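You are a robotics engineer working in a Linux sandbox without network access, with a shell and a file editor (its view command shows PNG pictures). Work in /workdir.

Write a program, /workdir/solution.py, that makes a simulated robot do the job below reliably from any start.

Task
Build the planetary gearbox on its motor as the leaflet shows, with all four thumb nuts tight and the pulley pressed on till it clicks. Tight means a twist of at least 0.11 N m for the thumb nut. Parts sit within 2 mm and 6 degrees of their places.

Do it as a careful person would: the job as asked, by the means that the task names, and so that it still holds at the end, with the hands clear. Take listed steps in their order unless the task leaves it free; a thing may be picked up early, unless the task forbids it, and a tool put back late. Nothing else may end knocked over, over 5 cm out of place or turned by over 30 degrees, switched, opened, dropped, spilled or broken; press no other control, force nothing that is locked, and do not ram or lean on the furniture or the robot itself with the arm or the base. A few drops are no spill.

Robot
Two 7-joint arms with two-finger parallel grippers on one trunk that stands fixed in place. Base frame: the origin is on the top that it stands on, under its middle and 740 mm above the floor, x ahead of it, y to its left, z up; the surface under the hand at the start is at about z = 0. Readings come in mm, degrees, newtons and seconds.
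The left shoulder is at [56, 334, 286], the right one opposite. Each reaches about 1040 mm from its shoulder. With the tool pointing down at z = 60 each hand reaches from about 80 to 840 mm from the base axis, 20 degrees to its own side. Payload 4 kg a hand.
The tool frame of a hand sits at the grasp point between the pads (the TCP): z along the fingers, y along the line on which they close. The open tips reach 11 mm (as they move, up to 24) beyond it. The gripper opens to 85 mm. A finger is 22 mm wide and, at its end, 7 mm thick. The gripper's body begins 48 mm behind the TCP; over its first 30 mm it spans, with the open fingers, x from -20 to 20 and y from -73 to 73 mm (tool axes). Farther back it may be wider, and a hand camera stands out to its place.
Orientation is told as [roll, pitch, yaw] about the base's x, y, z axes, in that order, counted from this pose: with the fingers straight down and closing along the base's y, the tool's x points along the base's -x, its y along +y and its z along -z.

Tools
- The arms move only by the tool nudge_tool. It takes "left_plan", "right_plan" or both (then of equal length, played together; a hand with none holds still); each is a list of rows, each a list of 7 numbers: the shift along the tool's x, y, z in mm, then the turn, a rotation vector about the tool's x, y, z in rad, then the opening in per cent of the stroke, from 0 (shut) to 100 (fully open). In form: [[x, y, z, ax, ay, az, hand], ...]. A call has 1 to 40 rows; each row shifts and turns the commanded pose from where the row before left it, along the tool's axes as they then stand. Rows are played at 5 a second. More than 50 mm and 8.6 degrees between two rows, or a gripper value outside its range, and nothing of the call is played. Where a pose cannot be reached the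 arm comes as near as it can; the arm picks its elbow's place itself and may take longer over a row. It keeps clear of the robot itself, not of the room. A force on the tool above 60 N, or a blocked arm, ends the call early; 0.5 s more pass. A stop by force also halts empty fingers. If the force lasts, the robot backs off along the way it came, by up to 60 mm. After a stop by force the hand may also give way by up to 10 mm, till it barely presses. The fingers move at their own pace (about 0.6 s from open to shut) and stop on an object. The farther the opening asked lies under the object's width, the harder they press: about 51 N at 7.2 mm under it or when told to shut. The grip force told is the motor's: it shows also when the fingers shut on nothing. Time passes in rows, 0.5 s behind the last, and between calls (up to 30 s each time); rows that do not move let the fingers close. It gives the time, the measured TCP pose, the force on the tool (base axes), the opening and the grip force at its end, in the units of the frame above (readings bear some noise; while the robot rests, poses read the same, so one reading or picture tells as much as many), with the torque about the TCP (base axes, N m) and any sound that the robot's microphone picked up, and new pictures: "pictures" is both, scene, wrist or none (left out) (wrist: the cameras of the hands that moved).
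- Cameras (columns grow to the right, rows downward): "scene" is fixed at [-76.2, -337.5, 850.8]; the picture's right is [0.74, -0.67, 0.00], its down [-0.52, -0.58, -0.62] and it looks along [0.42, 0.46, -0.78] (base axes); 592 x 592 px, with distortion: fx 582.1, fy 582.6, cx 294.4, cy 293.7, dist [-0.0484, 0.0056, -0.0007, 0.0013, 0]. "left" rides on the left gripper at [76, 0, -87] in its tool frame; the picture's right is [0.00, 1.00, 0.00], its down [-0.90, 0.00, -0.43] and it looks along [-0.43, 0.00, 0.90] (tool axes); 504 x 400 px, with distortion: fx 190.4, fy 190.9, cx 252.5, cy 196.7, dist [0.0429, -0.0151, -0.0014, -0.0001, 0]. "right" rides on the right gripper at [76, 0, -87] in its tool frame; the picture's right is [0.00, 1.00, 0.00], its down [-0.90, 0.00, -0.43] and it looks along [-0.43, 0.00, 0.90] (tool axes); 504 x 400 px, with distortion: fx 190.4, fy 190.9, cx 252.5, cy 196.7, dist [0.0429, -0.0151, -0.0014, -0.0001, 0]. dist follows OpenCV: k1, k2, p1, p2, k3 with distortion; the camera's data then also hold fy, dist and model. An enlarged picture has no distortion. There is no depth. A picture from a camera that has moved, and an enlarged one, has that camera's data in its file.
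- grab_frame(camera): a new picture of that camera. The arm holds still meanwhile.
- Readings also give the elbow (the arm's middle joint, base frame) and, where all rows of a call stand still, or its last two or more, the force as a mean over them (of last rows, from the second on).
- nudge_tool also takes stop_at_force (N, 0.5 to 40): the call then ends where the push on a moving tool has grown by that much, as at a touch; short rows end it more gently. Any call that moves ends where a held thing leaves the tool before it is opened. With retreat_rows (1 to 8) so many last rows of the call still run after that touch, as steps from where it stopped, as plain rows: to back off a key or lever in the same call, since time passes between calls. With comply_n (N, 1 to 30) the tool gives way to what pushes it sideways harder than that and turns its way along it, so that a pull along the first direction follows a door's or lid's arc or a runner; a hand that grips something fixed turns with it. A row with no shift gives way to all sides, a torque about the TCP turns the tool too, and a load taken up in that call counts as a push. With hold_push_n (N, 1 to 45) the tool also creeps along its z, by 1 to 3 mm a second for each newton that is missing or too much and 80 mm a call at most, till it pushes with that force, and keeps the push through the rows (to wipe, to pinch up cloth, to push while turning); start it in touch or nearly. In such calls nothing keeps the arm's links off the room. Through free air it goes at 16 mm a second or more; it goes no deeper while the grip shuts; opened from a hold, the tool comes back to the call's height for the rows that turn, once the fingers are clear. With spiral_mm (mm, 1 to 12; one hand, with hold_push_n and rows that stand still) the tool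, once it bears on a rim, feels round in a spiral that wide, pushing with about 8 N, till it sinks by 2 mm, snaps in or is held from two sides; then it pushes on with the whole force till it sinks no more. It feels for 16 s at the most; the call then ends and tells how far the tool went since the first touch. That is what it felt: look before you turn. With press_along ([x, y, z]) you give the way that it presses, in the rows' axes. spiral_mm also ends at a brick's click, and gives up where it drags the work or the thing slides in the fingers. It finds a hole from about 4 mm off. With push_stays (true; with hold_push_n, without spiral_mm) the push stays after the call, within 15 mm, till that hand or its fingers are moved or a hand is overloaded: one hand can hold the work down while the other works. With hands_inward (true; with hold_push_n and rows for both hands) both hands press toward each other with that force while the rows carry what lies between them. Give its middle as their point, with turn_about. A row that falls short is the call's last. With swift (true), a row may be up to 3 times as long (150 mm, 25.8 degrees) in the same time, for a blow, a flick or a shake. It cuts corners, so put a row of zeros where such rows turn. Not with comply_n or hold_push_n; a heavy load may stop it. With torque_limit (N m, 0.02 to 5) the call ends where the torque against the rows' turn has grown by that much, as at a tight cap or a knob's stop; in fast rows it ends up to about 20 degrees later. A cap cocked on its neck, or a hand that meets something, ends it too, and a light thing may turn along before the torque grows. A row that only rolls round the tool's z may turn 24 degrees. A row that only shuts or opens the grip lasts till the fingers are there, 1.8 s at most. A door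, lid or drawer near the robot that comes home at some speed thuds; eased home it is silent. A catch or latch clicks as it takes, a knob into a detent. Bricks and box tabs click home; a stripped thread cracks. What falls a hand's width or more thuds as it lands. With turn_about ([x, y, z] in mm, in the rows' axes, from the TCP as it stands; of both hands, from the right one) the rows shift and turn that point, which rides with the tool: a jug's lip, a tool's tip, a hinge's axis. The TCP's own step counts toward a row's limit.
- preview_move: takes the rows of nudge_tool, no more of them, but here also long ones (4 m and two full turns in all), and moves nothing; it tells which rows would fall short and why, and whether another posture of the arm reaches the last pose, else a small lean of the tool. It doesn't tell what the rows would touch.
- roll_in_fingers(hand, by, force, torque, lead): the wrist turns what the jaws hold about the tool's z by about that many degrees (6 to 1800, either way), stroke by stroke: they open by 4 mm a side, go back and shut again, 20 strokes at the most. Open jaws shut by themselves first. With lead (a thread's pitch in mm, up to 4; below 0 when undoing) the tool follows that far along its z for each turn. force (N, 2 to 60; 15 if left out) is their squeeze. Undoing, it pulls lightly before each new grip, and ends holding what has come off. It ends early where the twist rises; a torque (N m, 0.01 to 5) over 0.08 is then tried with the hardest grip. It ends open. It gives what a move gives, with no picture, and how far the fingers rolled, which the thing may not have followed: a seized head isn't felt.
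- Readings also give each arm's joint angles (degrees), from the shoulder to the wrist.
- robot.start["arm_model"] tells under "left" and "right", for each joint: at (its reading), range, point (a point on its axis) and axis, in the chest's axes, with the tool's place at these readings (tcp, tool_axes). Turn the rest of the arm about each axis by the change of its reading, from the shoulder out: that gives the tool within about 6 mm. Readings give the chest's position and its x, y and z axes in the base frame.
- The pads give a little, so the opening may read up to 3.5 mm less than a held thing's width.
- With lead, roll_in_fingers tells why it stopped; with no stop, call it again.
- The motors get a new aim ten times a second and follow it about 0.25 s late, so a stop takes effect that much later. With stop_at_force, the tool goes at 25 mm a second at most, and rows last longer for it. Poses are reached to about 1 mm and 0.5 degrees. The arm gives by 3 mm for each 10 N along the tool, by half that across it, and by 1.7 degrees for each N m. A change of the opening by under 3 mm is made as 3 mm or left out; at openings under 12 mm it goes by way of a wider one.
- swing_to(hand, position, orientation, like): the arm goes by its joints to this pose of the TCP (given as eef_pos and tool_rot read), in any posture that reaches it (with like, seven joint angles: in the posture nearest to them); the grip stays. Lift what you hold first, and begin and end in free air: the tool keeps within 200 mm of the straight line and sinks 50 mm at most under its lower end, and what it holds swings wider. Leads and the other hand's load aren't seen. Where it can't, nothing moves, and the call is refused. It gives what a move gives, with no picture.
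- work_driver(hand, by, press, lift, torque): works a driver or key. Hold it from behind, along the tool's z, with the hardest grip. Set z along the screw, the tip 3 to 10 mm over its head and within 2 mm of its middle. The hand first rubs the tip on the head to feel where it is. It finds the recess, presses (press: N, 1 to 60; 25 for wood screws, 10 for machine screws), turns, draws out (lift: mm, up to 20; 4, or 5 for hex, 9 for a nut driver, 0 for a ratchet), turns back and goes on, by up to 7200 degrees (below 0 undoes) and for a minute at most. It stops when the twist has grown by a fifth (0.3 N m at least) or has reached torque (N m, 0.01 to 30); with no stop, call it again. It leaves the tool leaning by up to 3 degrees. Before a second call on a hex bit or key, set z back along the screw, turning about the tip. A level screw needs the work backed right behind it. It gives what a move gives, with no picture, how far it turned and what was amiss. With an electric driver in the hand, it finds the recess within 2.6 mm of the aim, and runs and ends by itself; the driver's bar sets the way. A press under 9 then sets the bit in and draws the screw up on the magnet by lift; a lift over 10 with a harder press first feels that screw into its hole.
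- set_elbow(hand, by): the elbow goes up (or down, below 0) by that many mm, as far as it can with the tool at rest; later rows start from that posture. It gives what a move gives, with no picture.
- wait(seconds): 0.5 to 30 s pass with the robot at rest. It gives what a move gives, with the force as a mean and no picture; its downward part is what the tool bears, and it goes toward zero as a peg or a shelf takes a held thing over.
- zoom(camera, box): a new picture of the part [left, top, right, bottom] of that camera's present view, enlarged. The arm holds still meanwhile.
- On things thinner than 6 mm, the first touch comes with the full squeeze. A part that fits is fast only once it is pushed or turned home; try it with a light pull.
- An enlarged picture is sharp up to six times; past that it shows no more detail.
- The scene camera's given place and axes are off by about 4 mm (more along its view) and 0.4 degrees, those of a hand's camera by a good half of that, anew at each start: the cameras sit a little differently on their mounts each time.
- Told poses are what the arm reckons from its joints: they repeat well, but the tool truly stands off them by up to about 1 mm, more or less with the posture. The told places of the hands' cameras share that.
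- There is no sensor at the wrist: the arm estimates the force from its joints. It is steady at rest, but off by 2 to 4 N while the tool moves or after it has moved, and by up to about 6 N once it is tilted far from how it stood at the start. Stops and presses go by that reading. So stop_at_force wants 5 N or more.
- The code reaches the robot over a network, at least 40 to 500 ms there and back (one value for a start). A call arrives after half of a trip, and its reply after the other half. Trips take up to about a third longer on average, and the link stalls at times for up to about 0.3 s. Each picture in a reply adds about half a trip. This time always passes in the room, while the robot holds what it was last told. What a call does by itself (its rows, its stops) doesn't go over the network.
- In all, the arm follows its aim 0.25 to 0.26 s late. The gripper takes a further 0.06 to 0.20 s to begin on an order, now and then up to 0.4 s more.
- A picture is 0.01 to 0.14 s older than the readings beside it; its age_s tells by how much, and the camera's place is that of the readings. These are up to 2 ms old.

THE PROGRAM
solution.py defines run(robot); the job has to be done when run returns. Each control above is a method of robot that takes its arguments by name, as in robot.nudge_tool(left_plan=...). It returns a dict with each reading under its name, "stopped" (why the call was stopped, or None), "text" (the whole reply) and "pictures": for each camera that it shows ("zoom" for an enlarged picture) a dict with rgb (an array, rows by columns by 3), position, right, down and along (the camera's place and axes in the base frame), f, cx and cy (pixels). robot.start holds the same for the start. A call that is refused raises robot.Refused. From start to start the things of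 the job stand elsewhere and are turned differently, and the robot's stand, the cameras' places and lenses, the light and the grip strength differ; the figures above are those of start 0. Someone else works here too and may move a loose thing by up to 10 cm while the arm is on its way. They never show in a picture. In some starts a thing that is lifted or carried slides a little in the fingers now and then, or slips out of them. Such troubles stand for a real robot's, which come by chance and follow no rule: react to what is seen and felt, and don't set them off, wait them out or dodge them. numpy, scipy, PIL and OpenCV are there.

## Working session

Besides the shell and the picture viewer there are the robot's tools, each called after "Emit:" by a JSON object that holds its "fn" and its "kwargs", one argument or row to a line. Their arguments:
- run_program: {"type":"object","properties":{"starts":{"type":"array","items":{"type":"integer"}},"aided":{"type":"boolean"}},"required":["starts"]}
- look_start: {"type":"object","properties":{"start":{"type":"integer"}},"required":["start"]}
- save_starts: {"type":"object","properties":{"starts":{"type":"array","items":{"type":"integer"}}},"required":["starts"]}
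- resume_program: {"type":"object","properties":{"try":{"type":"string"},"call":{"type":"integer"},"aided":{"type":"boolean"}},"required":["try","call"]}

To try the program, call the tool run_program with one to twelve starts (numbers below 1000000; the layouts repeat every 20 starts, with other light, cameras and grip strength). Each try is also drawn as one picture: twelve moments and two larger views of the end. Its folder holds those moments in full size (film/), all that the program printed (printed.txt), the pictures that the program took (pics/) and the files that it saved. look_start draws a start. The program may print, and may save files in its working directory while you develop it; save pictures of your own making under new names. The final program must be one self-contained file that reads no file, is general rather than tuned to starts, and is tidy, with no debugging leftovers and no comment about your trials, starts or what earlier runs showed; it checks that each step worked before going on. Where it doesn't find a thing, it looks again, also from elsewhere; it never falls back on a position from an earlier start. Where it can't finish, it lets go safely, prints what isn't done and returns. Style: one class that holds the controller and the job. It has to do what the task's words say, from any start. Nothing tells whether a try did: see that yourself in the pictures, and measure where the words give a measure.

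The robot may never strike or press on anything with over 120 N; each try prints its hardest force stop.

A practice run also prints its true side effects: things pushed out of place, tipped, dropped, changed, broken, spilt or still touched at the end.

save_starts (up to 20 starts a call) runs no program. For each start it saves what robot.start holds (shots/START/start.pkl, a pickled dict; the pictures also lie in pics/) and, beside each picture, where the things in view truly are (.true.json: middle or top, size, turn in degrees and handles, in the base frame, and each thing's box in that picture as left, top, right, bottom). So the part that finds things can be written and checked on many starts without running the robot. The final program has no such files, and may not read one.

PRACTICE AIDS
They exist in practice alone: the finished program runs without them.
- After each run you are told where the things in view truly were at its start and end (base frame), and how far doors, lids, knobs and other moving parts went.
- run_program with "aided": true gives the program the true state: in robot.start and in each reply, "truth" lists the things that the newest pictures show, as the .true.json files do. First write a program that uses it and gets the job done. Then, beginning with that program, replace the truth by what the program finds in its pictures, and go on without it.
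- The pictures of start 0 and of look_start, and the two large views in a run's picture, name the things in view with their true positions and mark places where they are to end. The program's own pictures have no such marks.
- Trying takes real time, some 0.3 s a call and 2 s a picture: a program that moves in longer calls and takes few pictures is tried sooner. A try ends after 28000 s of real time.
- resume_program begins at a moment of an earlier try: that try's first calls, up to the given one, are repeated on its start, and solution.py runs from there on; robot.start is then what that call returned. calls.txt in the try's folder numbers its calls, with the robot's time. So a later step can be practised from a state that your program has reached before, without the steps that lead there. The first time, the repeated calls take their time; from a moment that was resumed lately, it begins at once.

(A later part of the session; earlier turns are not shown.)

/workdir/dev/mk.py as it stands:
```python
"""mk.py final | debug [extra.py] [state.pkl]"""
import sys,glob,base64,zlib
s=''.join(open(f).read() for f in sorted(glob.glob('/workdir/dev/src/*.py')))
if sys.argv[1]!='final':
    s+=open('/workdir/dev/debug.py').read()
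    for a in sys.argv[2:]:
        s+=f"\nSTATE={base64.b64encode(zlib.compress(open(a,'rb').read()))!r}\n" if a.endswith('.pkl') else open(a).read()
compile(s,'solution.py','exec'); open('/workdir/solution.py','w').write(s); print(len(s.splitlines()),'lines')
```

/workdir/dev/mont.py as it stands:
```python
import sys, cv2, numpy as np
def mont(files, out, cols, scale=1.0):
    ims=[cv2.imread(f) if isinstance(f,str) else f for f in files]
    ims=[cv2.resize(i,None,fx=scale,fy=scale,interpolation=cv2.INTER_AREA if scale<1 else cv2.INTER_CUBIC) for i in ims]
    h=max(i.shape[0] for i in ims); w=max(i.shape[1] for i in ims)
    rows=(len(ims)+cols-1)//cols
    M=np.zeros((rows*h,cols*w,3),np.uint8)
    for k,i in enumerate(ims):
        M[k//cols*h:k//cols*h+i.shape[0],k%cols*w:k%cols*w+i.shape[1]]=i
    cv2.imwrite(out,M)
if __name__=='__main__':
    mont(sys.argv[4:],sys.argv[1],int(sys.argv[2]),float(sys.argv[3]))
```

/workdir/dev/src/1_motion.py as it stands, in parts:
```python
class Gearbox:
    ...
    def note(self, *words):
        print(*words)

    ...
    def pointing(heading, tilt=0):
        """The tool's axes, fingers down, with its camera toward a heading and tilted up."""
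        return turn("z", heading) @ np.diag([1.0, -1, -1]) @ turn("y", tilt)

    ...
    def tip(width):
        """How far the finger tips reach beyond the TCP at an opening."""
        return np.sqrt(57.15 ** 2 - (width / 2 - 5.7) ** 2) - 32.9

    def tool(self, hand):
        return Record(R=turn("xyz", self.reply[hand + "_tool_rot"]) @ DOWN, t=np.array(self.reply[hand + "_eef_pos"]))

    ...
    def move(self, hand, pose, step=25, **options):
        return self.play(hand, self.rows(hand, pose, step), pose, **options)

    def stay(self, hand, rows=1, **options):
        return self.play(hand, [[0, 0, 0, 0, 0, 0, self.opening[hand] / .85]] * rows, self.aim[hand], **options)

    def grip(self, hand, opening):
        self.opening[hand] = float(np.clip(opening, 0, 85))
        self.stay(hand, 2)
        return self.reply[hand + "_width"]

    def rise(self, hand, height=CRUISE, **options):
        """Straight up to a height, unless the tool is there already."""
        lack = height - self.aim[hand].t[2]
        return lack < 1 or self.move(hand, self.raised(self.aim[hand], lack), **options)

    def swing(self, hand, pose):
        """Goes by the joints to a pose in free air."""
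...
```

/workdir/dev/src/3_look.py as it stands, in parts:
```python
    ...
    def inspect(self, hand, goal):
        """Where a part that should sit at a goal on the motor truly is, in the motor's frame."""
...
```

```bash
cd /workdir/runs/009_start1; grep -v '^      #' log.txt | cut -c1-260
```

```text
found cover[320, -320]0.79 nut[436, -189]0.77 nut[240, -503]0.77 plate[348, 106]0.82 carrier[208, -131]0.74 planet[418, 16]0.65 planet[377, 209]0.56 planet[318, 272]0.49 ring[155, -17]0.77 pulley[318, 183]0.98 nut[435, -117]0.91 nut[381, -50]0.89 nut[259, -62]
cal left [1.21 3.18 2.26] [ 0.29 -0.11  0.01] motor [319.74  10.32   0.02] 0.02 res [[-0.13, -0.05, -0.03, 0.73], [0.01, -0.05, 0.14, 0.64], [-0.06, 0.02, 0.01, 0.79], [0.06, -0.0, -0.04, 0.69]]
cal right [ 1.92 -0.24 -2.28] [0.26 0.25 0.09] motor [320.14  10.96  -0.02] -0.13 res [[-0.12, 0.08, 0.16, 0.7], [0.18, 0.12, 0.21, 0.77], [0.08, -0.03, 0.01, 0.69], [-0.07, -0.18, -0.01, 0.7]]
== state 38 sun
plan sun [448.77 148.75  -0.  ] namespace(hand='right', turned=np.int64(25), tilt=0, offset=0, direct=True, cost=np.float64(0.33842258518775065))
check sun [447.36 149.65  -0.04] 18.45 0.49 1.00
      true sun [447.0, 148.0, 9.0] yaw -102.00 tilt 0 [0.0, 17.0]
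check sun [447.44 149.07  -0.24] 16.78 0.52 1.00
      true sun [447.0, 148.0, 9.0] yaw -102.00 tilt 0 [0.0, 17.0]
take sun off [-0.22 -0.1   0.51]
grip 11.10 48.60
seat cost 1.09 heading 64.68
hold sun moved [-0.26 -0.01  0.17] tilt 0.74 spin 2.67 0.55 | free [-2.66 -0.09  4.15] 0.53 0.65 | motor [0.36 0.1  0.07] 0.58
   line [-0.42  0.31  0.72] [ 0.1  -0.39  0.38]
   line [ 0.68 -0.39 -0.48] [-0.24  0.02 -0.11]
   line [-0.72 -0.09  0.92] [ 0.17  0.37 -0.11]
   lower 55.52 [0.3, 0.9, 4.0] None
      true sun [320.0, 10.0, 65.0] yaw -82.00 tilt 0 [56.0, 73.0]
inspect sun [-0.13 -0.19  0.05] 0.28 1.22 0.64
== state 61 carrier
plan carrier [ 207.78 -131.05   -0.01] namespace(hand='left', turned=np.int64(275), tilt=0, offset=0, direct=True, cost=np.float64(3.2631706236213756))
check carrier [ 206.21 -129.54   -0.17] 39.55 0.78 0.96
      true carrier [207.0, -130.0, 14.0] yaw -170.00 tilt 0 [0.0, 28.0]
check carrier [ 206.35 -129.31   -0.57] 39.59 0.76 0.92
      true carrier [207.0, -130.0, 14.0] yaw -170.00 tilt 0 [0.0, 28.0]
take carrier off [-0.33 -0.25  0.75]
grip 42.90 47.40
seat cost 10.54 heading 275.13
hold carrier moved [-0.63 -0.24  0.48] tilt 0.25 spin 0.10 0.70 | free [-0.16 -0.02  0.22] 0.26 0.72 | motor [ 0.13 -0.05  0.06] 0.57
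   line [0.56 0.24 0.13] [0.24 0.12 0.07]
   line [-0.34 -0.46  0.23] [-0.24 -0.22  0.07]
   line [-0.44 -0.16  0.03] [0.24 0.12 0.07]
   lower 49.33 [-0.4, -1.8, 2.8] None
      true carrier [320.0, 10.0, 64.0] yaw 150.00 tilt 0 [50.0, 78.0]
inspect carrier [-0.36  0.03  0.06] 0.12 0.08 0.80
== state 85 ring
plan ring [154.87 -17.05   0.03] namespace(hand='left', turned=np.int64(270), tilt=-7, offset=0, direct=False, cost=np.float64(5.568593950510703))
check ring [153.62 -15.65  -0.39] 50.41 0.66 1.00
      true ring [154.0, -16.0, 9.0] yaw -40.00 tilt 0 [0.0, 17.0]
check ring [153.54 -15.49  -0.99] 50.35 0.61 0.96
      true ring [154.0, -16.0, 9.0] yaw -40.00 tilt 0 [0.0, 17.0]
take ring off [-0.36 -0.06 -0.12]
grip 59.90 47.60
plan ring [204.33  45.48  -0.  ] namespace(hand='left', turned=np.int64(270), tilt=0, offset=0, direct=True, cost=np.float64(1.5499621275876454))
check ring [204.56  45.42  -0.38] 0.12 0.67 1.00
      true ring [205.0, 45.0, 9.0] yaw -90.00 tilt 0 [0.0, 17.0]
check ring [204.93  45.83  -1.05] 0.09 0.63 1.00
      true ring [205.0, 45.0, 9.0] yaw -90.00 tilt 0 [0.0, 17.0]
take ring off [-0.07  0.63  0.87]
grip 59.90 48.60
seat cost 8.89 heading 269.93
hold ring moved [ 0.58 -0.58  0.1 ] tilt 0.31 spin -0.01 0.55 | free [-0.01 -0.    0.02] 0.29 0.54 | motor [ 0.19  0.19 -0.1 ] 0.44
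   line [-0.08  0.04 -0.27] [-0.27  0.15  0.06]
   line [ 0.02 -0.06 -0.07] [ 0.03 -0.26  0.06]
   line [ 0.02 -0.36  0.13] [ 0.43  0.04 -0.44]
   lower 49.23 [0.3, -2.3, 1.3] None
      true ring [320.0, 10.0, 59.0] yaw -90.00 tilt 0 [50.0, 67.0]
inspect ring [-0.12  0.56  0.77] 0.66 -0.62 0.48
ring teeth -0.53 0.07
== state 124 planet
plan planet [377.34 209.23  -0.01] namespace(hand='left', turned=np.float64(330.0), tilt=0, offset=-2, direct=True, cost=np.float64(0.046033543648333154))
check planet [375.47 208.76  -0.07] 5.31 0.50 1.00
      true planet [376.0, 209.0, 9.0] yaw 125.00 tilt 0 [0.0, 17.0]
check planet [375.17 209.19  -0.2 ] 4.95 0.52 1.00
      true planet [376.0, 209.0, 9.0] yaw 125.00 tilt 0 [0.0, 17.0]
take planet off [-0.1  -0.01  0.44]
grip 12.70 32.40
seat cost 5.01 heading 13.22
hold planet moved [-0.44 -0.25  0.2 ] tilt 0.46 spin -1.11 0.66 | free [-0.81 -0.17  1.49] 1.37 0.70 | motor [-0.19 -0.05 -0.04] 0.69
   line [0.35 0.7  0.08] [ 0.1  -0.17  0.08]
   line [-0.35 -0.3   0.18] [-0.   -0.2   0.08]
   line [-0.25 -0.1   0.18] [-0.32  0.24  0.08]
   lower 55.49 [-2.5, -0.6, 3.4] None
      true planet [336.0, 9.0, 65.0] yaw 165.00 tilt 0 [56.0, 73.0]
inspect planet [ 0.01 -0.62 -0.01] 0.33 14.71 0.62
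== state 147 planet
plan planet [417.99  15.81  -0.01] namespace(hand='left', turned=np.float64(325.0), tilt=0, offset=2, direct=True, cost=np.float64(0.0014833970503018471))
check planet [416.12  15.26  -0.07] 8.00 0.50 1.00
      true planet [416.0, 15.0, 9.0] yaw -21.00 tilt 0 [0.0, 17.0]
check planet [416.22  15.59  -0.19] 8.55 0.50 1.00
      true planet [416.0, 15.0, 9.0] yaw -21.00 tilt 0 [0.0, 17.0]
take planet off [-0.57  0.04  0.56]
grip 12.70 49.00
seat cost 2.96 heading 308.41
hold planet moved [-0.74 -0.14  0.23] tilt 1.36 spin 0.08 0.63 | free [-1.57 -0.05  2.33] 1.69 0.65 | motor [-0.11  0.26 -0.01] 0.39
   line [-0.26 -0.04  0.7 ] [ 0.06 -0.02  0.37]
   line [-0.06 -0.04 -0.3 ] [-0.02 -0.08 -0.13]
   line [-0.06 -0.44  0.1 ] [-0.02 -0.08 -0.13]
   lower 55.80 [-1.1, 1.2, 6.7] None
      true planet [312.0, 23.0, 65.0] yaw -46.00 tilt 0 [56.0, 73.0]
inspect planet [ 0.06  0.56 -0.72] 0.05 164.25 0.57
== state 170 planet
plan planet [317.8  272.22  -0.  ] namespace(hand='left', turned=np.float64(337.5), tilt=0, offset=-2, direct=True, cost=np.float64(0.6936015628650876))
check planet [316.21 271.9   -0.08] 16.53 0.50 1.00
      true planet [317.0, 272.0, 9.0] yaw -164.00 tilt 0 [0.0, 17.0]
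check planet [316.2  271.75  -0.24] 16.47 0.50 1.00
      true planet [317.0, 272.0, 9.0] yaw -164.00 tilt 0 [0.0, 17.0]
take planet off [0.25 0.31 0.6 ]
grip 12.70 29.90
seat cost 2.78 heading 230.69
hold planet moved [-0.46 -0.41  0.18] tilt 0.55 spin 0.27 0.65 | free [-0.76 -0.07  1.21] 0.66 0.67 | motor [ 0.2  -0.15 -0.  ] 0.69
   line [-0.33 -0.5  -0.66] [ 0.29 -0.22 -0.22]
   line [0.77 0.7  0.54] [-0.1   0.1   0.28]
   line [-0.03 -0.2   0.24] [-0.1   0.1  -0.22]
   lower 55.53 [-0.2, -1.8, 4.0] None
      true planet [312.0, -4.0, 65.0] yaw 73.00 tilt 0 [56.0, 73.0]
inspect planet [0.08 0.13 0.91] 0.55 -47.48 0.64
== state 193 plate
plan plate [347.76 105.7   -0.  ] namespace(hand='left', turned=np.int64(275), tilt=0, offset=0, direct=True, cost=np.float64(0.018534147839498208))
check plate [345.87 105.59  -0.13] 8.08 0.79 0.88
      true plate [346.0, 105.0, 17.0] yaw -82.00 tilt 0 [0.0, 33.0]
check plate [345.75 106.    -0.46] 8.12 0.76 0.92
      true plate [346.0, 105.0, 17.0] yaw -82.00 tilt 0 [0.0, 33.0]
take plate off [-0.49  0.35  0.46]
grip 7.60 48.90
seat cost 0.02 heading 275.18
hold plate moved [-0.47 -0.56  0.09] tilt 1.23 spin 0.41 0.71 | free [-0.05  0.01  0.11] 1.33 0.72 | motor [0.16 0.25 0.03] 0.53
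   line [ 0.09 -0.32  0.15] [ 0.2   0.23 -0.17]
   line [-0.21 -0.12  0.45] [-0.27 -0.11 -0.17]
   line [ 0.69  0.38 -0.25] [0.1  0.22 0.33]
   lower 72.54 [0.5, 0.8, 5.1] None
      true plate [320.0, 10.0, 90.0] yaw -90.00 tilt 0 [73.0, 106.0]
inspect plate [-0.22  0.16  0.4 ] 0.21 -0.21 0.78
== state 216 cover
plan cover [ 320.44 -319.6    -0.15] namespace(hand='right', turned=np.int64(0), tilt=-7, offset=0, direct=False, cost=np.float64(6.112658378622689))
check cover [ 323.45 -325.26   -0.86] 35.38 0.76 1.00
      true cover [323.0, -326.0, 12.0] yaw 126.00 tilt 0 [0.0, 23.0]
check cover [ 322.86 -326.3    -1.54] 35.38 0.82 1.00
      true cover [323.0, -326.0, 12.0] yaw 126.00 tilt 0 [0.0, 23.0]
take cover off [ 0.95  0.13 -0.03]
grip 59.90 48.60
plan cover [ 355.3  -329.74   -0.  ] namespace(hand='right', turned=np.int64(0), tilt=0, offset=0, direct=True, cost=np.float64(0.08386976474813847))
check cover [ 355.84 -329.03   -0.62] 0.14 0.72 1.00
      true cover [355.0, -330.0, 12.0] yaw 90.00 tilt 0 [0.0, 23.0]
check cover [ 355.17 -329.86   -1.33] 0.16 0.72 1.00
      true cover [355.0, -330.0, 12.0] yaw 90.00 tilt 0 [0.0, 23.0]
take cover off [ 0.13 -0.06  0.3 ]
grip 59.90 47.90
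seat cost 0.11 heading 89.80
hold cover moved [-0.18  0.16  0.08] tilt 0.33 spin -0.10 0.86 | free [-0.   -0.    0.01] 0.33 0.86 | motor [ 0.1  -0.05  0.03] 0.50
   line [ 0.06 -0.24 -0.29] [-0.03 -0.21  0.  ]
   line [-0.04 -0.24  0.41] [-0.03 -0.21  0.  ]
   line [-0.04  0.26 -0.29] [0.37 0.09 0.  ]
   lower 65.91 [-0.3, -0.4, 2.6] None
      true cover [320.0, 10.0, 79.0] yaw -180.00 tilt 0 [67.0, 90.0]
inspect cover [ 0.2  -0.03 -0.57] 0.36 -0.06 0.82
== state 256 bearing
plan bearing [ 311.21 -115.87   10.99] namespace(hand='right', turned=np.int64(40), tilt=0, offset=0, direct=True, cost=np.float64(0.14350726244270334))
check bearing [ 310.97 -113.6    10.85] -0.00 0.79 1.00
      true bearing [310.0, -115.0, 15.0] yaw -90.00 tilt 0 [11.0, 18.0]
check bearing [ 310.59 -114.44   10.24] -0.00 0.79 1.00
      true bearing [310.0, -115.0, 15.0] yaw -90.00 tilt 0 [11.0, 18.0]
take bearing off [-0.06 -0.23 -0.15]
grip 24.00 47.70
seat cost 0.13 heading 7.37
hold bearing moved [-0.44  0.16  0.33] tilt 0.84 spin -0.00 0.77 | free [-0.61 -0.05  0.8 ] 0.41 0.79 | motor [-0.06 -0.09  0.08] 0.39
   line [ 0.19 -0.3   0.54] [-0.02 -0.02 -0.17]
   line [-0.11 -0.2  -0.36] [-0.02 -0.02 -0.17]
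   line [ 0.09 -0.1   0.44] [-0.03  0.08  0.33]
   lower 103.64 [-0.2, 0.0, 1.6] stopped in row 5 (right hand): the force on the tool changed by as much as was asked; the commanded pose now lies on the row's line, as far along as the tool got
   spiral 101.53 t: 570.6
left_eef_pos: [169.9, 320.1, 450.1]
left_tool_rot: [-0.1, 0.0, -179.9]
left_contact_force: [1.1, 0.2, -0.2]
left_mean force: [1.05, 0.17, -0.2]
left_wrist_torque: [0.18, 0.01, 0.06]
left_width: 70.5
left_grip_force: 0.0
left_joint angles: [5.8, -26.6, 0.4, 98.5, 0.3, 108.1, -5.5]
left_elbow
      true bearing [320.0, 10.0, 106.0] yaw -122.00 tilt 3 [102.0, 111.0]
inspect bearing [-0.31  0.16  9.86] 2.72 0.00 0.33
== state 280 end
```

View /workdir/runs/009_start1/film.png

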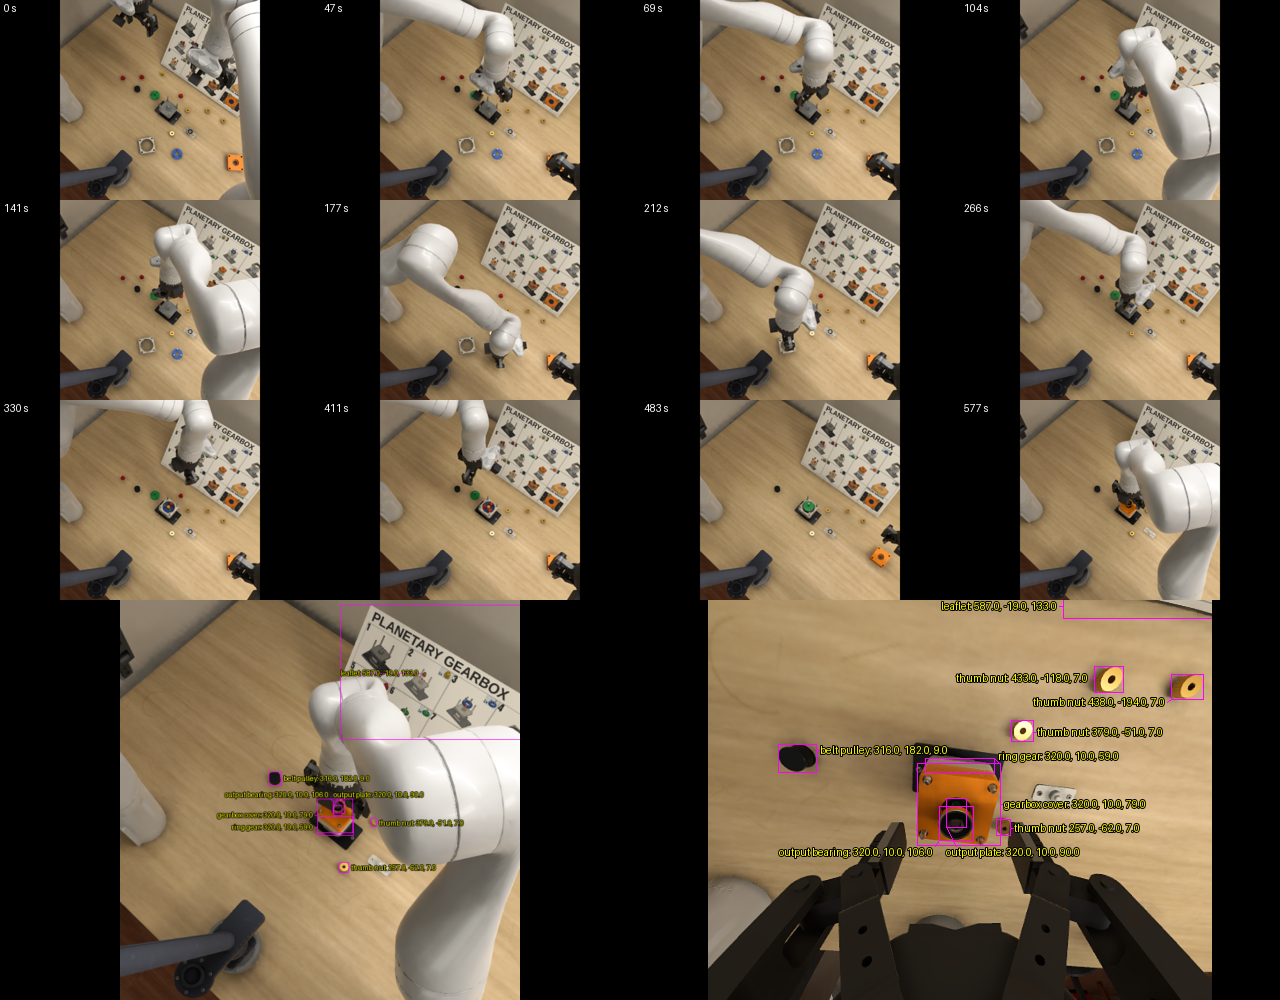

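```bash
cd /workdir/runs/009_start1; grep -n '^      #27[0-9]' log.txt | cut -c1-200; awk '/^#276 /,/^#277 /' text.txt | grep -v '^left_' | cut -c1-400; ls v0[01]*.jpg v27*.jpg v28*.jpg | tr '\n' ' '; cd /workdir/dev; R=../runs/009_start1; python mont.py m.png 4 0.9 $R/v004.jpg $R/v006.jpg $(ls $R/v*.jpg | tail -6)
```

```text
371:      #270 t546 nudge r [319.8, 11.2, 140.2] [0.0, 0.0, -172.5] F[-0.8, 0.4, 1.9] w24.0/48 J[53, 28, 0, 104, 0, 48, -45] {'stop_at_force': 12}  
373:      #272 t549 nudge r [321.0, 11.0, 137.3] [0.2, -0.8, -172.8] F[-0.6, -0.1, 1.4] w24.0/47 J[52, 28, 0, 104, -1, 49, -44] {'stop_at_force': 12}  
375:      #273 t550 nudge r [320.7, 11.1, 134.4] [0.2, -0.8, -172.8] F[-0.7, -0.5, 1.1] w24.0/48 J[52, 28, 0, 104, -1, 48, -44] {'stop_at_force': 12}  
377:      #274 t551 nudge r [320.9, 11.2, 133.2] [0.2, -0.9, -172.3] F[-0.5, 0.1, 1.4] w24.0/48 J[52, 29, 0, 104, 0, 48, -44] {'stop_at_force': 12}  
379:      #275 t553 nudge r [321.2, 11.7, 130.9] [0.2, -0.9, -172.3] F[-0.2, 0.0, 1.6] w24.0/48 J[52, 29, 0, 104, 0, 48, -44] {'stop_at_force': 14} stopped in row 5 (right hand): the force on the tool
381:      #276 t571 nudge r [320.6, 10.8, 128.8] [0.0, -0.5, -172.4] F[0.8, -1.3, 9.0] w24.0/48 J[52, 29, 0, 105, 0, 47, -44] {'hold_push_n': 12, 'spiral_mm': 3}  
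392:      #277 t573 nudge r [320.7, 11.0, 128.8] [0.0, -0.5, -172.4] F[-0.1, -0.4, 1.7] w29.7/0 J[52, 29, 0, 105, 0, 47, -44]   
393:      #278 t574 nudge r [318.6, 9.6, 131.5] [0.2, -0.9, -171.8] F[0.1, -0.2, 0.9] w29.7/0 J[52, 29, 0, 104, 0, 48, -44] {'stop_at_force': 15}  
394:      #279 t576 nudge r [318.7, 9.5, 131.3] [0.2, -0.9, -171.9] F[0.1, -0.1, 0.9] w69.7/0 J[52, 29, 0, 104, 0, 48, -44]   
#276 nudge_tool {'right_plan': [[0, 0, 0, 0, 0, 0, 20.0], [0, 0, 0, 0, 0, 0, 20.0]], 'hold_push_n': 12, 'spiral_mm': 3}
t: 570.6
right_eef_pos: [320.6, 10.8, 128.8]
right_tool_rot: [0.0, -0.5, -172.4]
right_contact_force: [0.8, -1.3, 9.0]
right_mean force: [-0.37, -1.41, 9.34]
right_wrist_torque: [0.07, -0.13, 0.12]
right_width: 24.0
right_grip_force: 47.9
right_joint angles: [52.0, 28.8, -0.3, 104.7, -0.3, 46.8, -44.4]
right_elbow: [188.9, -173.9, 655.0]
right joints allow a turn about the tool's z of: [190.0, -280.0]
the right tool went since the first touch: [-0.6, -0.9, -2.0]
chest position: [0.1, -0.0, 285.8]
chest axes: [[1.0, 0.0, 0.0001], [0.0, 1.0, 0.0], [-0.0001, 0.0, 1.0]]
#277 nudge_tool {'right_plan': [[0, 0, 0, 0, 0, 0, 35.294117647058826], [0, 0, 0, 0, 0, 0, 35.294117647058826]]}
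v004.jpg v005.jpg v006.jpg v007.jpg v009.jpg v010.jpg v011.jpg v012.jpg v016.jpg v019.jpg v271.jpg v280.jpg 
```

View /workdir/dev/m.png

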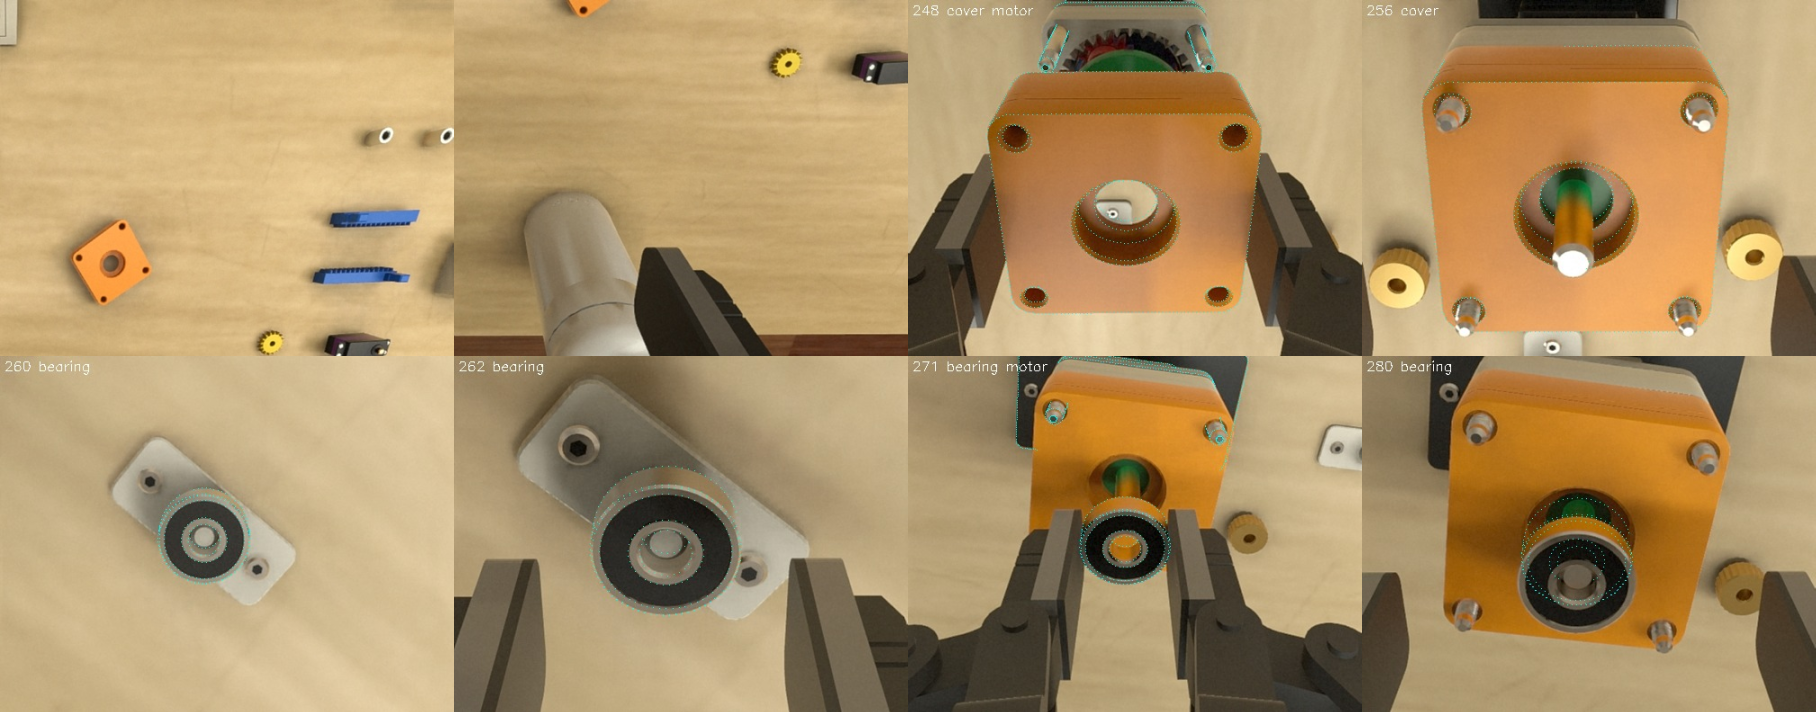

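```bash
cd /workdir/dev; awk '/^#277 /,/^#279 /' ../runs/009_start1/text.txt | grep -v '^left_\|chest' | cut -c1-300 | grep '^#\|eef\|stop'; cat > x1.py <<'E'
def main(g):
    h='right'; g.built.pop(); m=g.motor_for[h]
    goal=Record(kind='bearing',R=np.eye(3),t=np.array([0,0,82.]))
    g.rise(h); R=g.pointing(0)
    def P(z,w=9.5): return Record(R=R,t=m.t+[0,0,z+g.tip(w)])
    g.swing(h,P(165)); g.grip(h,9.5); g.move(h,P(114),step=8)
    for z in (110,108,106,104,102,100,97,94,91,89,88,87,86):
        g.move(h,P(z),step=1,stop_at_force=25); g.stay(h,3); g.note('z',z,g.tool(h).t[2]-g.tip(9.5),g.reply[h+'_mean force'])
    g.move(h,P(115),step=5); g.grip(h,70); p=g.inspect(h,goal); g.note(p)
E
python mk.py debug x1.py ../runs/009_start1/state_280.pkl
```

```text
#277 nudge_tool {'right_plan': [[0, 0, 0, 0, 0, 0, 35.294117647058826], [0, 0, 0, 0, 0, 0, 35.294117647058826]]}
right_eef_pos: [320.7, 11.0, 128.8]
#278 nudge_tool {'right_plan': [[-0.027052260044959153, 0.0, -3.0998819614989253, 0.0, 0.0, 0.0, 35.294117647058826], [-0.027052260044959153, 0.0, -3.0998819614989253, 0.0, 0.0, 0.0, 35.294117647058826]], 'stop_at_force': 15}
right_eef_pos: [318.6, 9.6, 131.5]
#279 nudge_tool {'right_plan': [[0, 0, 0, 0, 0, 0, 82.3529411764706], [0, 0, 0, 0, 0, 0, 82.3529411764706]]}
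1133 lines
```

Emit:
{"fn": "resume_program", "kwargs": {
  "try": "009_start1",
  "call": 280,
  "aided": true
}}

```text
start 1: the program ran to its end; ended at 628 s after 33 calls; force stops 0; side effects: none; picture: runs/010_start1/film.png
truly, at the start (base frame, mm): sun gear middle [447.0, 148.0, 9.0], turned -102.0 degrees; planet carrier middle [207.0, -130.0, 14.0], turned -170.0 degrees; ring gear middle [154.0, -16.0, 9.0], turned -40.0 degrees; planet gear middle [376.0, 209.0, 9.0], turned 125.0 degrees; planet gear middle [416.0, 15.0, 9.0], turned -21.0 degrees; planet gear middle [317.0, 272.0, 9.0], turned -164.0 degrees; output plate middle [346.0, 105.0, 17.0], turned -82.0 degrees; gearbox cover middle [323.0, -326.0, 12.0], turned 126.0 degrees; output bearing middle [310.0, -115.0, 15.0], turned -90.0 degrees; thumb nut middle [438.0, -194.0, 7.0], turned 96.0 degrees; thumb nut middle [433.0, -118.0, 7.0], turned 144.0 degrees; thumb nut middle [379.0, -51.0, 7.0], turned -158.0 degrees; thumb nut middle [257.0, -62.0, 7.0], turned -29.0 degrees; belt pulley middle [316.0, 182.0, 9.0], turned 118.0 degrees; leaflet middle [587.0, -19.0, 133.0], turned -89.0 degrees
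truly, at the end (base frame, mm): sun gear middle [320.0, 10.0, 65.0], turned -79.0 degrees; planet carrier middle [320.0, 10.0, 64.0], turned 151.0 degrees; ring gear middle [320.0, 10.0, 59.0], turned -89.0 degrees; planet gear middle [336.0, 10.0, 65.0], turned 165.0 degrees; planet gear middle [312.0, 24.0, 65.0], turned -44.0 degrees; planet gear middle [312.0, -4.0, 65.0], turned 74.0 degrees; output plate middle [320.0, 10.0, 90.0], turned -89.0 degrees; gearbox cover middle [320.0, 10.0, 79.0], turned -180.0 degrees; output bearing middle [320.0, 10.0, 95.0], turned -122.0 degrees; thumb nut middle [438.0, -194.0, 7.0], turned 96.0 degrees; thumb nut middle [433.0, -118.0, 7.0], turned 144.0 degrees; thumb nut middle [379.0, -51.0, 7.0], turned -158.0 degrees; thumb nut middle [257.0, -62.0, 7.0], turned -29.0 degrees; belt pulley middle [316.0, 182.0, 9.0], turned 118.0 degrees; leaflet middle [587.0, -19.0, 133.0], turned -89.0 degrees
```

```bash
cd /workdir/runs/010_start1; cut -c1-170 log.txt | sed 's/J\[[^]]*\]//' | grep -v "w9.*/0  *$" | head -50; cd /workdir/dev; python mont.py m.png 2 1.3 $(ls ../runs/010_start1/v*.jpg | tail -1) ../runs/009_start1/v262.jpg
```

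```text
      #281 t578 nudge r [318.8, 9.7, 185.9] [0.2, -0.9, -171.9] F[0.7, 0.0, 0.7] w69.7/0    
      #282 t580 swing r [320.1, 10.8, 189.2] [0.1, 0.1, -179.8] F[-0.2, -1.1, 0.9] w69.7/0    
      #283 t582 nudge r [320.1, 10.8, 189.2] [0.1, 0.1, -179.8] F[-0.2, -1.0, 0.9] w8.9/0    
      #284 t584 nudge r [320.5, 11.0, 138.1] [0.1, 0.1, -179.8] F[0.8, -0.9, 1.3] w8.9/0    
      #285 t586 nudge r [320.3, 11.0, 134.5] [0.1, 0.1, -179.8] F[0.8, -0.3, 2.1] w8.9/0  {'stop_at_force': 25}  
      #286 t588 nudge r [320.4, 11.0, 134.5] [0.1, 0.1, -179.8] F[0.8, -0.3, 2.1] w8.9/0    
z 110 110.26 [0.84, -0.33, 2.13]
      #287 t589 nudge r [320.5, 11.1, 134.4] [0.1, 0.1, -179.8] F[0.3, -1.0, 5.6] w8.9/0  {'stop_at_force': 25}  
      #288 t590 nudge r [320.5, 11.2, 134.3] [0.1, 0.1, -179.8] F[0.4, -1.0, 5.7] w8.9/0    
z 108 110.06 [0.41, -0.97, 5.72]
      #289 t592 nudge r [320.6, 11.4, 134.0] [0.1, 0.1, -179.8] F[-0.1, -1.6, 9.2] w8.9/0  {'stop_at_force': 25}  
      #290 t593 nudge r [320.6, 11.4, 133.9] [0.0, 0.1, -179.8] F[0.0, -1.5, 9.1] w8.9/0    
z 106 109.66 [-0.04, -1.55, 9.14]
      #291 t595 nudge r [320.5, 11.4, 133.9] [-0.1, 0.2, -179.8] F[0.2, -2.1, 13.7] w8.9/0  {'stop_at_force': 25}  
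      #292 t596 nudge r [320.5, 11.5, 133.9] [-0.1, 0.3, -179.8] F[0.2, -1.9, 13.6] w8.9/0    
z 104 109.66 [0.18, -1.98, 13.6]
      #293 t598 nudge r [320.6, 11.6, 133.8] [-0.1, 0.3, -179.8] F[-0.5, -3.0, 17.7] w8.9/0  {'stop_at_force': 25}  
z 102 109.56 [-0.53, -2.93, 17.75]
      #295 t601 nudge r [320.7, 11.9, 133.8] [-0.1, 0.3, -179.8] F[-1.3, -4.0, 21.8] w9.2/0  {'stop_at_force': 25}  
      #296 t602 nudge r [320.6, 11.8, 133.8] [-0.1, 0.3, -179.8] F[-1.3, -3.9, 21.8] w9.2/2    
z 100 109.56 [-1.29, -3.89, 21.82]
      #297 t604 nudge r [321.0, 12.1, 132.5] [-0.1, 0.3, -179.7] F[-3.0, -4.1, 24.6] w9.2/1  {'stop_at_force': 25}  
      #298 t606 nudge r [321.0, 12.0, 132.5] [-0.2, 0.3, -179.7] F[-3.0, -4.2, 24.5] w9.2/1    
z 97 108.26 [-2.91, -4.19, 24.55]
      #299 t607 nudge r [320.8, 12.4, 131.5] [-0.1, 0.3, -179.8] F[-3.0, -5.9, 28.3] w9.7/2  {'stop_at_force': 25}  
      #300 t609 nudge r [320.7, 12.4, 131.3] [-0.1, 0.3, -179.8] F[-3.0, -5.8, 28.1] w9.7/2    
z 94 107.06 [-2.96, -5.83, 28.15]
      #301 t610 nudge r [320.6, 12.3, 128.3] [-0.1, 0.3, -179.8] F[-3.0, -5.9, 28.3] w9.2/2  {'stop_at_force': 25}  
      #302 t612 nudge r [320.5, 12.3, 128.1] [-0.1, 0.3, -179.8] F[-2.9, -5.8, 27.9] w9.2/2    
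z 91 103.86 [-2.96, -5.83, 28.04]
      #303 t613 nudge r [320.7, 11.9, 125.9] [-0.1, 0.3, -179.7] F[-3.7, -4.6, 28.2] w9.2/1  {'stop_at_force': 25}  
      #304 t615 nudge r [320.6, 11.9, 125.6] [-0.1, 0.3, -179.8] F[-2.9, -5.2, 27.9] w9.2/2    
z 89 101.36 [-2.89, -5.23, 28.05]
      #305 t616 nudge r [320.6, 11.9, 124.6] [-0.1, 0.3, -179.8] F[-2.9, -5.1, 28.0] w9.2/2  {'stop_at_force': 25}  
      #306 t618 nudge r [320.6, 11.8, 124.4] [-0.1, 0.3, -179.8] F[-2.8, -5.0, 27.7] w9.2/2    
z 88 100.16 [-2.83, -4.98, 27.79]
      #307 t619 nudge r [320.6, 11.8, 124.2] [-0.1, 0.3, -179.8] F[-2.8, -5.1, 27.9] w9.2/2  {'stop_at_force': 25}  
      #308 t620 nudge r [320.7, 11.8, 124.1] [-0.1, 0.3, -179.8] F[-2.8, -5.0, 27.6] w9.2/2    
z 87 99.86 [-2.82, -5.06, 27.76]
      #309 t622 nudge r [320.6, 11.9, 122.7] [-0.1, 0.3, -179.8] F[-3.2, -5.6, 28.2] w9.2/2  {'stop_at_force': 25}  
      #310 t623 nudge r [320.6, 11.8, 122.5] [-0.1, 0.3, -179.8] F[-3.1, -5.5, 27.8] w9.2/2    
z 86 98.26 [-3.16, -5.52, 27.95]
      #311 t625 nudge r [320.1, 11.4, 139.0] [0.1, 0.1, -179.8] F[-0.3, -0.3, 0.8] w8.9/0    
      #312 t627 nudge r [320.1, 11.4, 138.9] [0.1, 0.1, -179.8] F[-0.2, -0.3, 0.8] w70.7/0    
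      true bearing [320.0, 10.0, 95.0] yaw -122.00 tilt 1 [91.0, 98.0]
namespace(kind='bearing', R=array([[ 1.  , -0.  , -0.01],
       [ 0.  ,  1.  , -0.01],
       [ 0.01,  0.01,  1.  ]]), t=array([-0.08,  0.02, 90.45]), score=np.float64(0.7976730307747797))
== state 313 end
```

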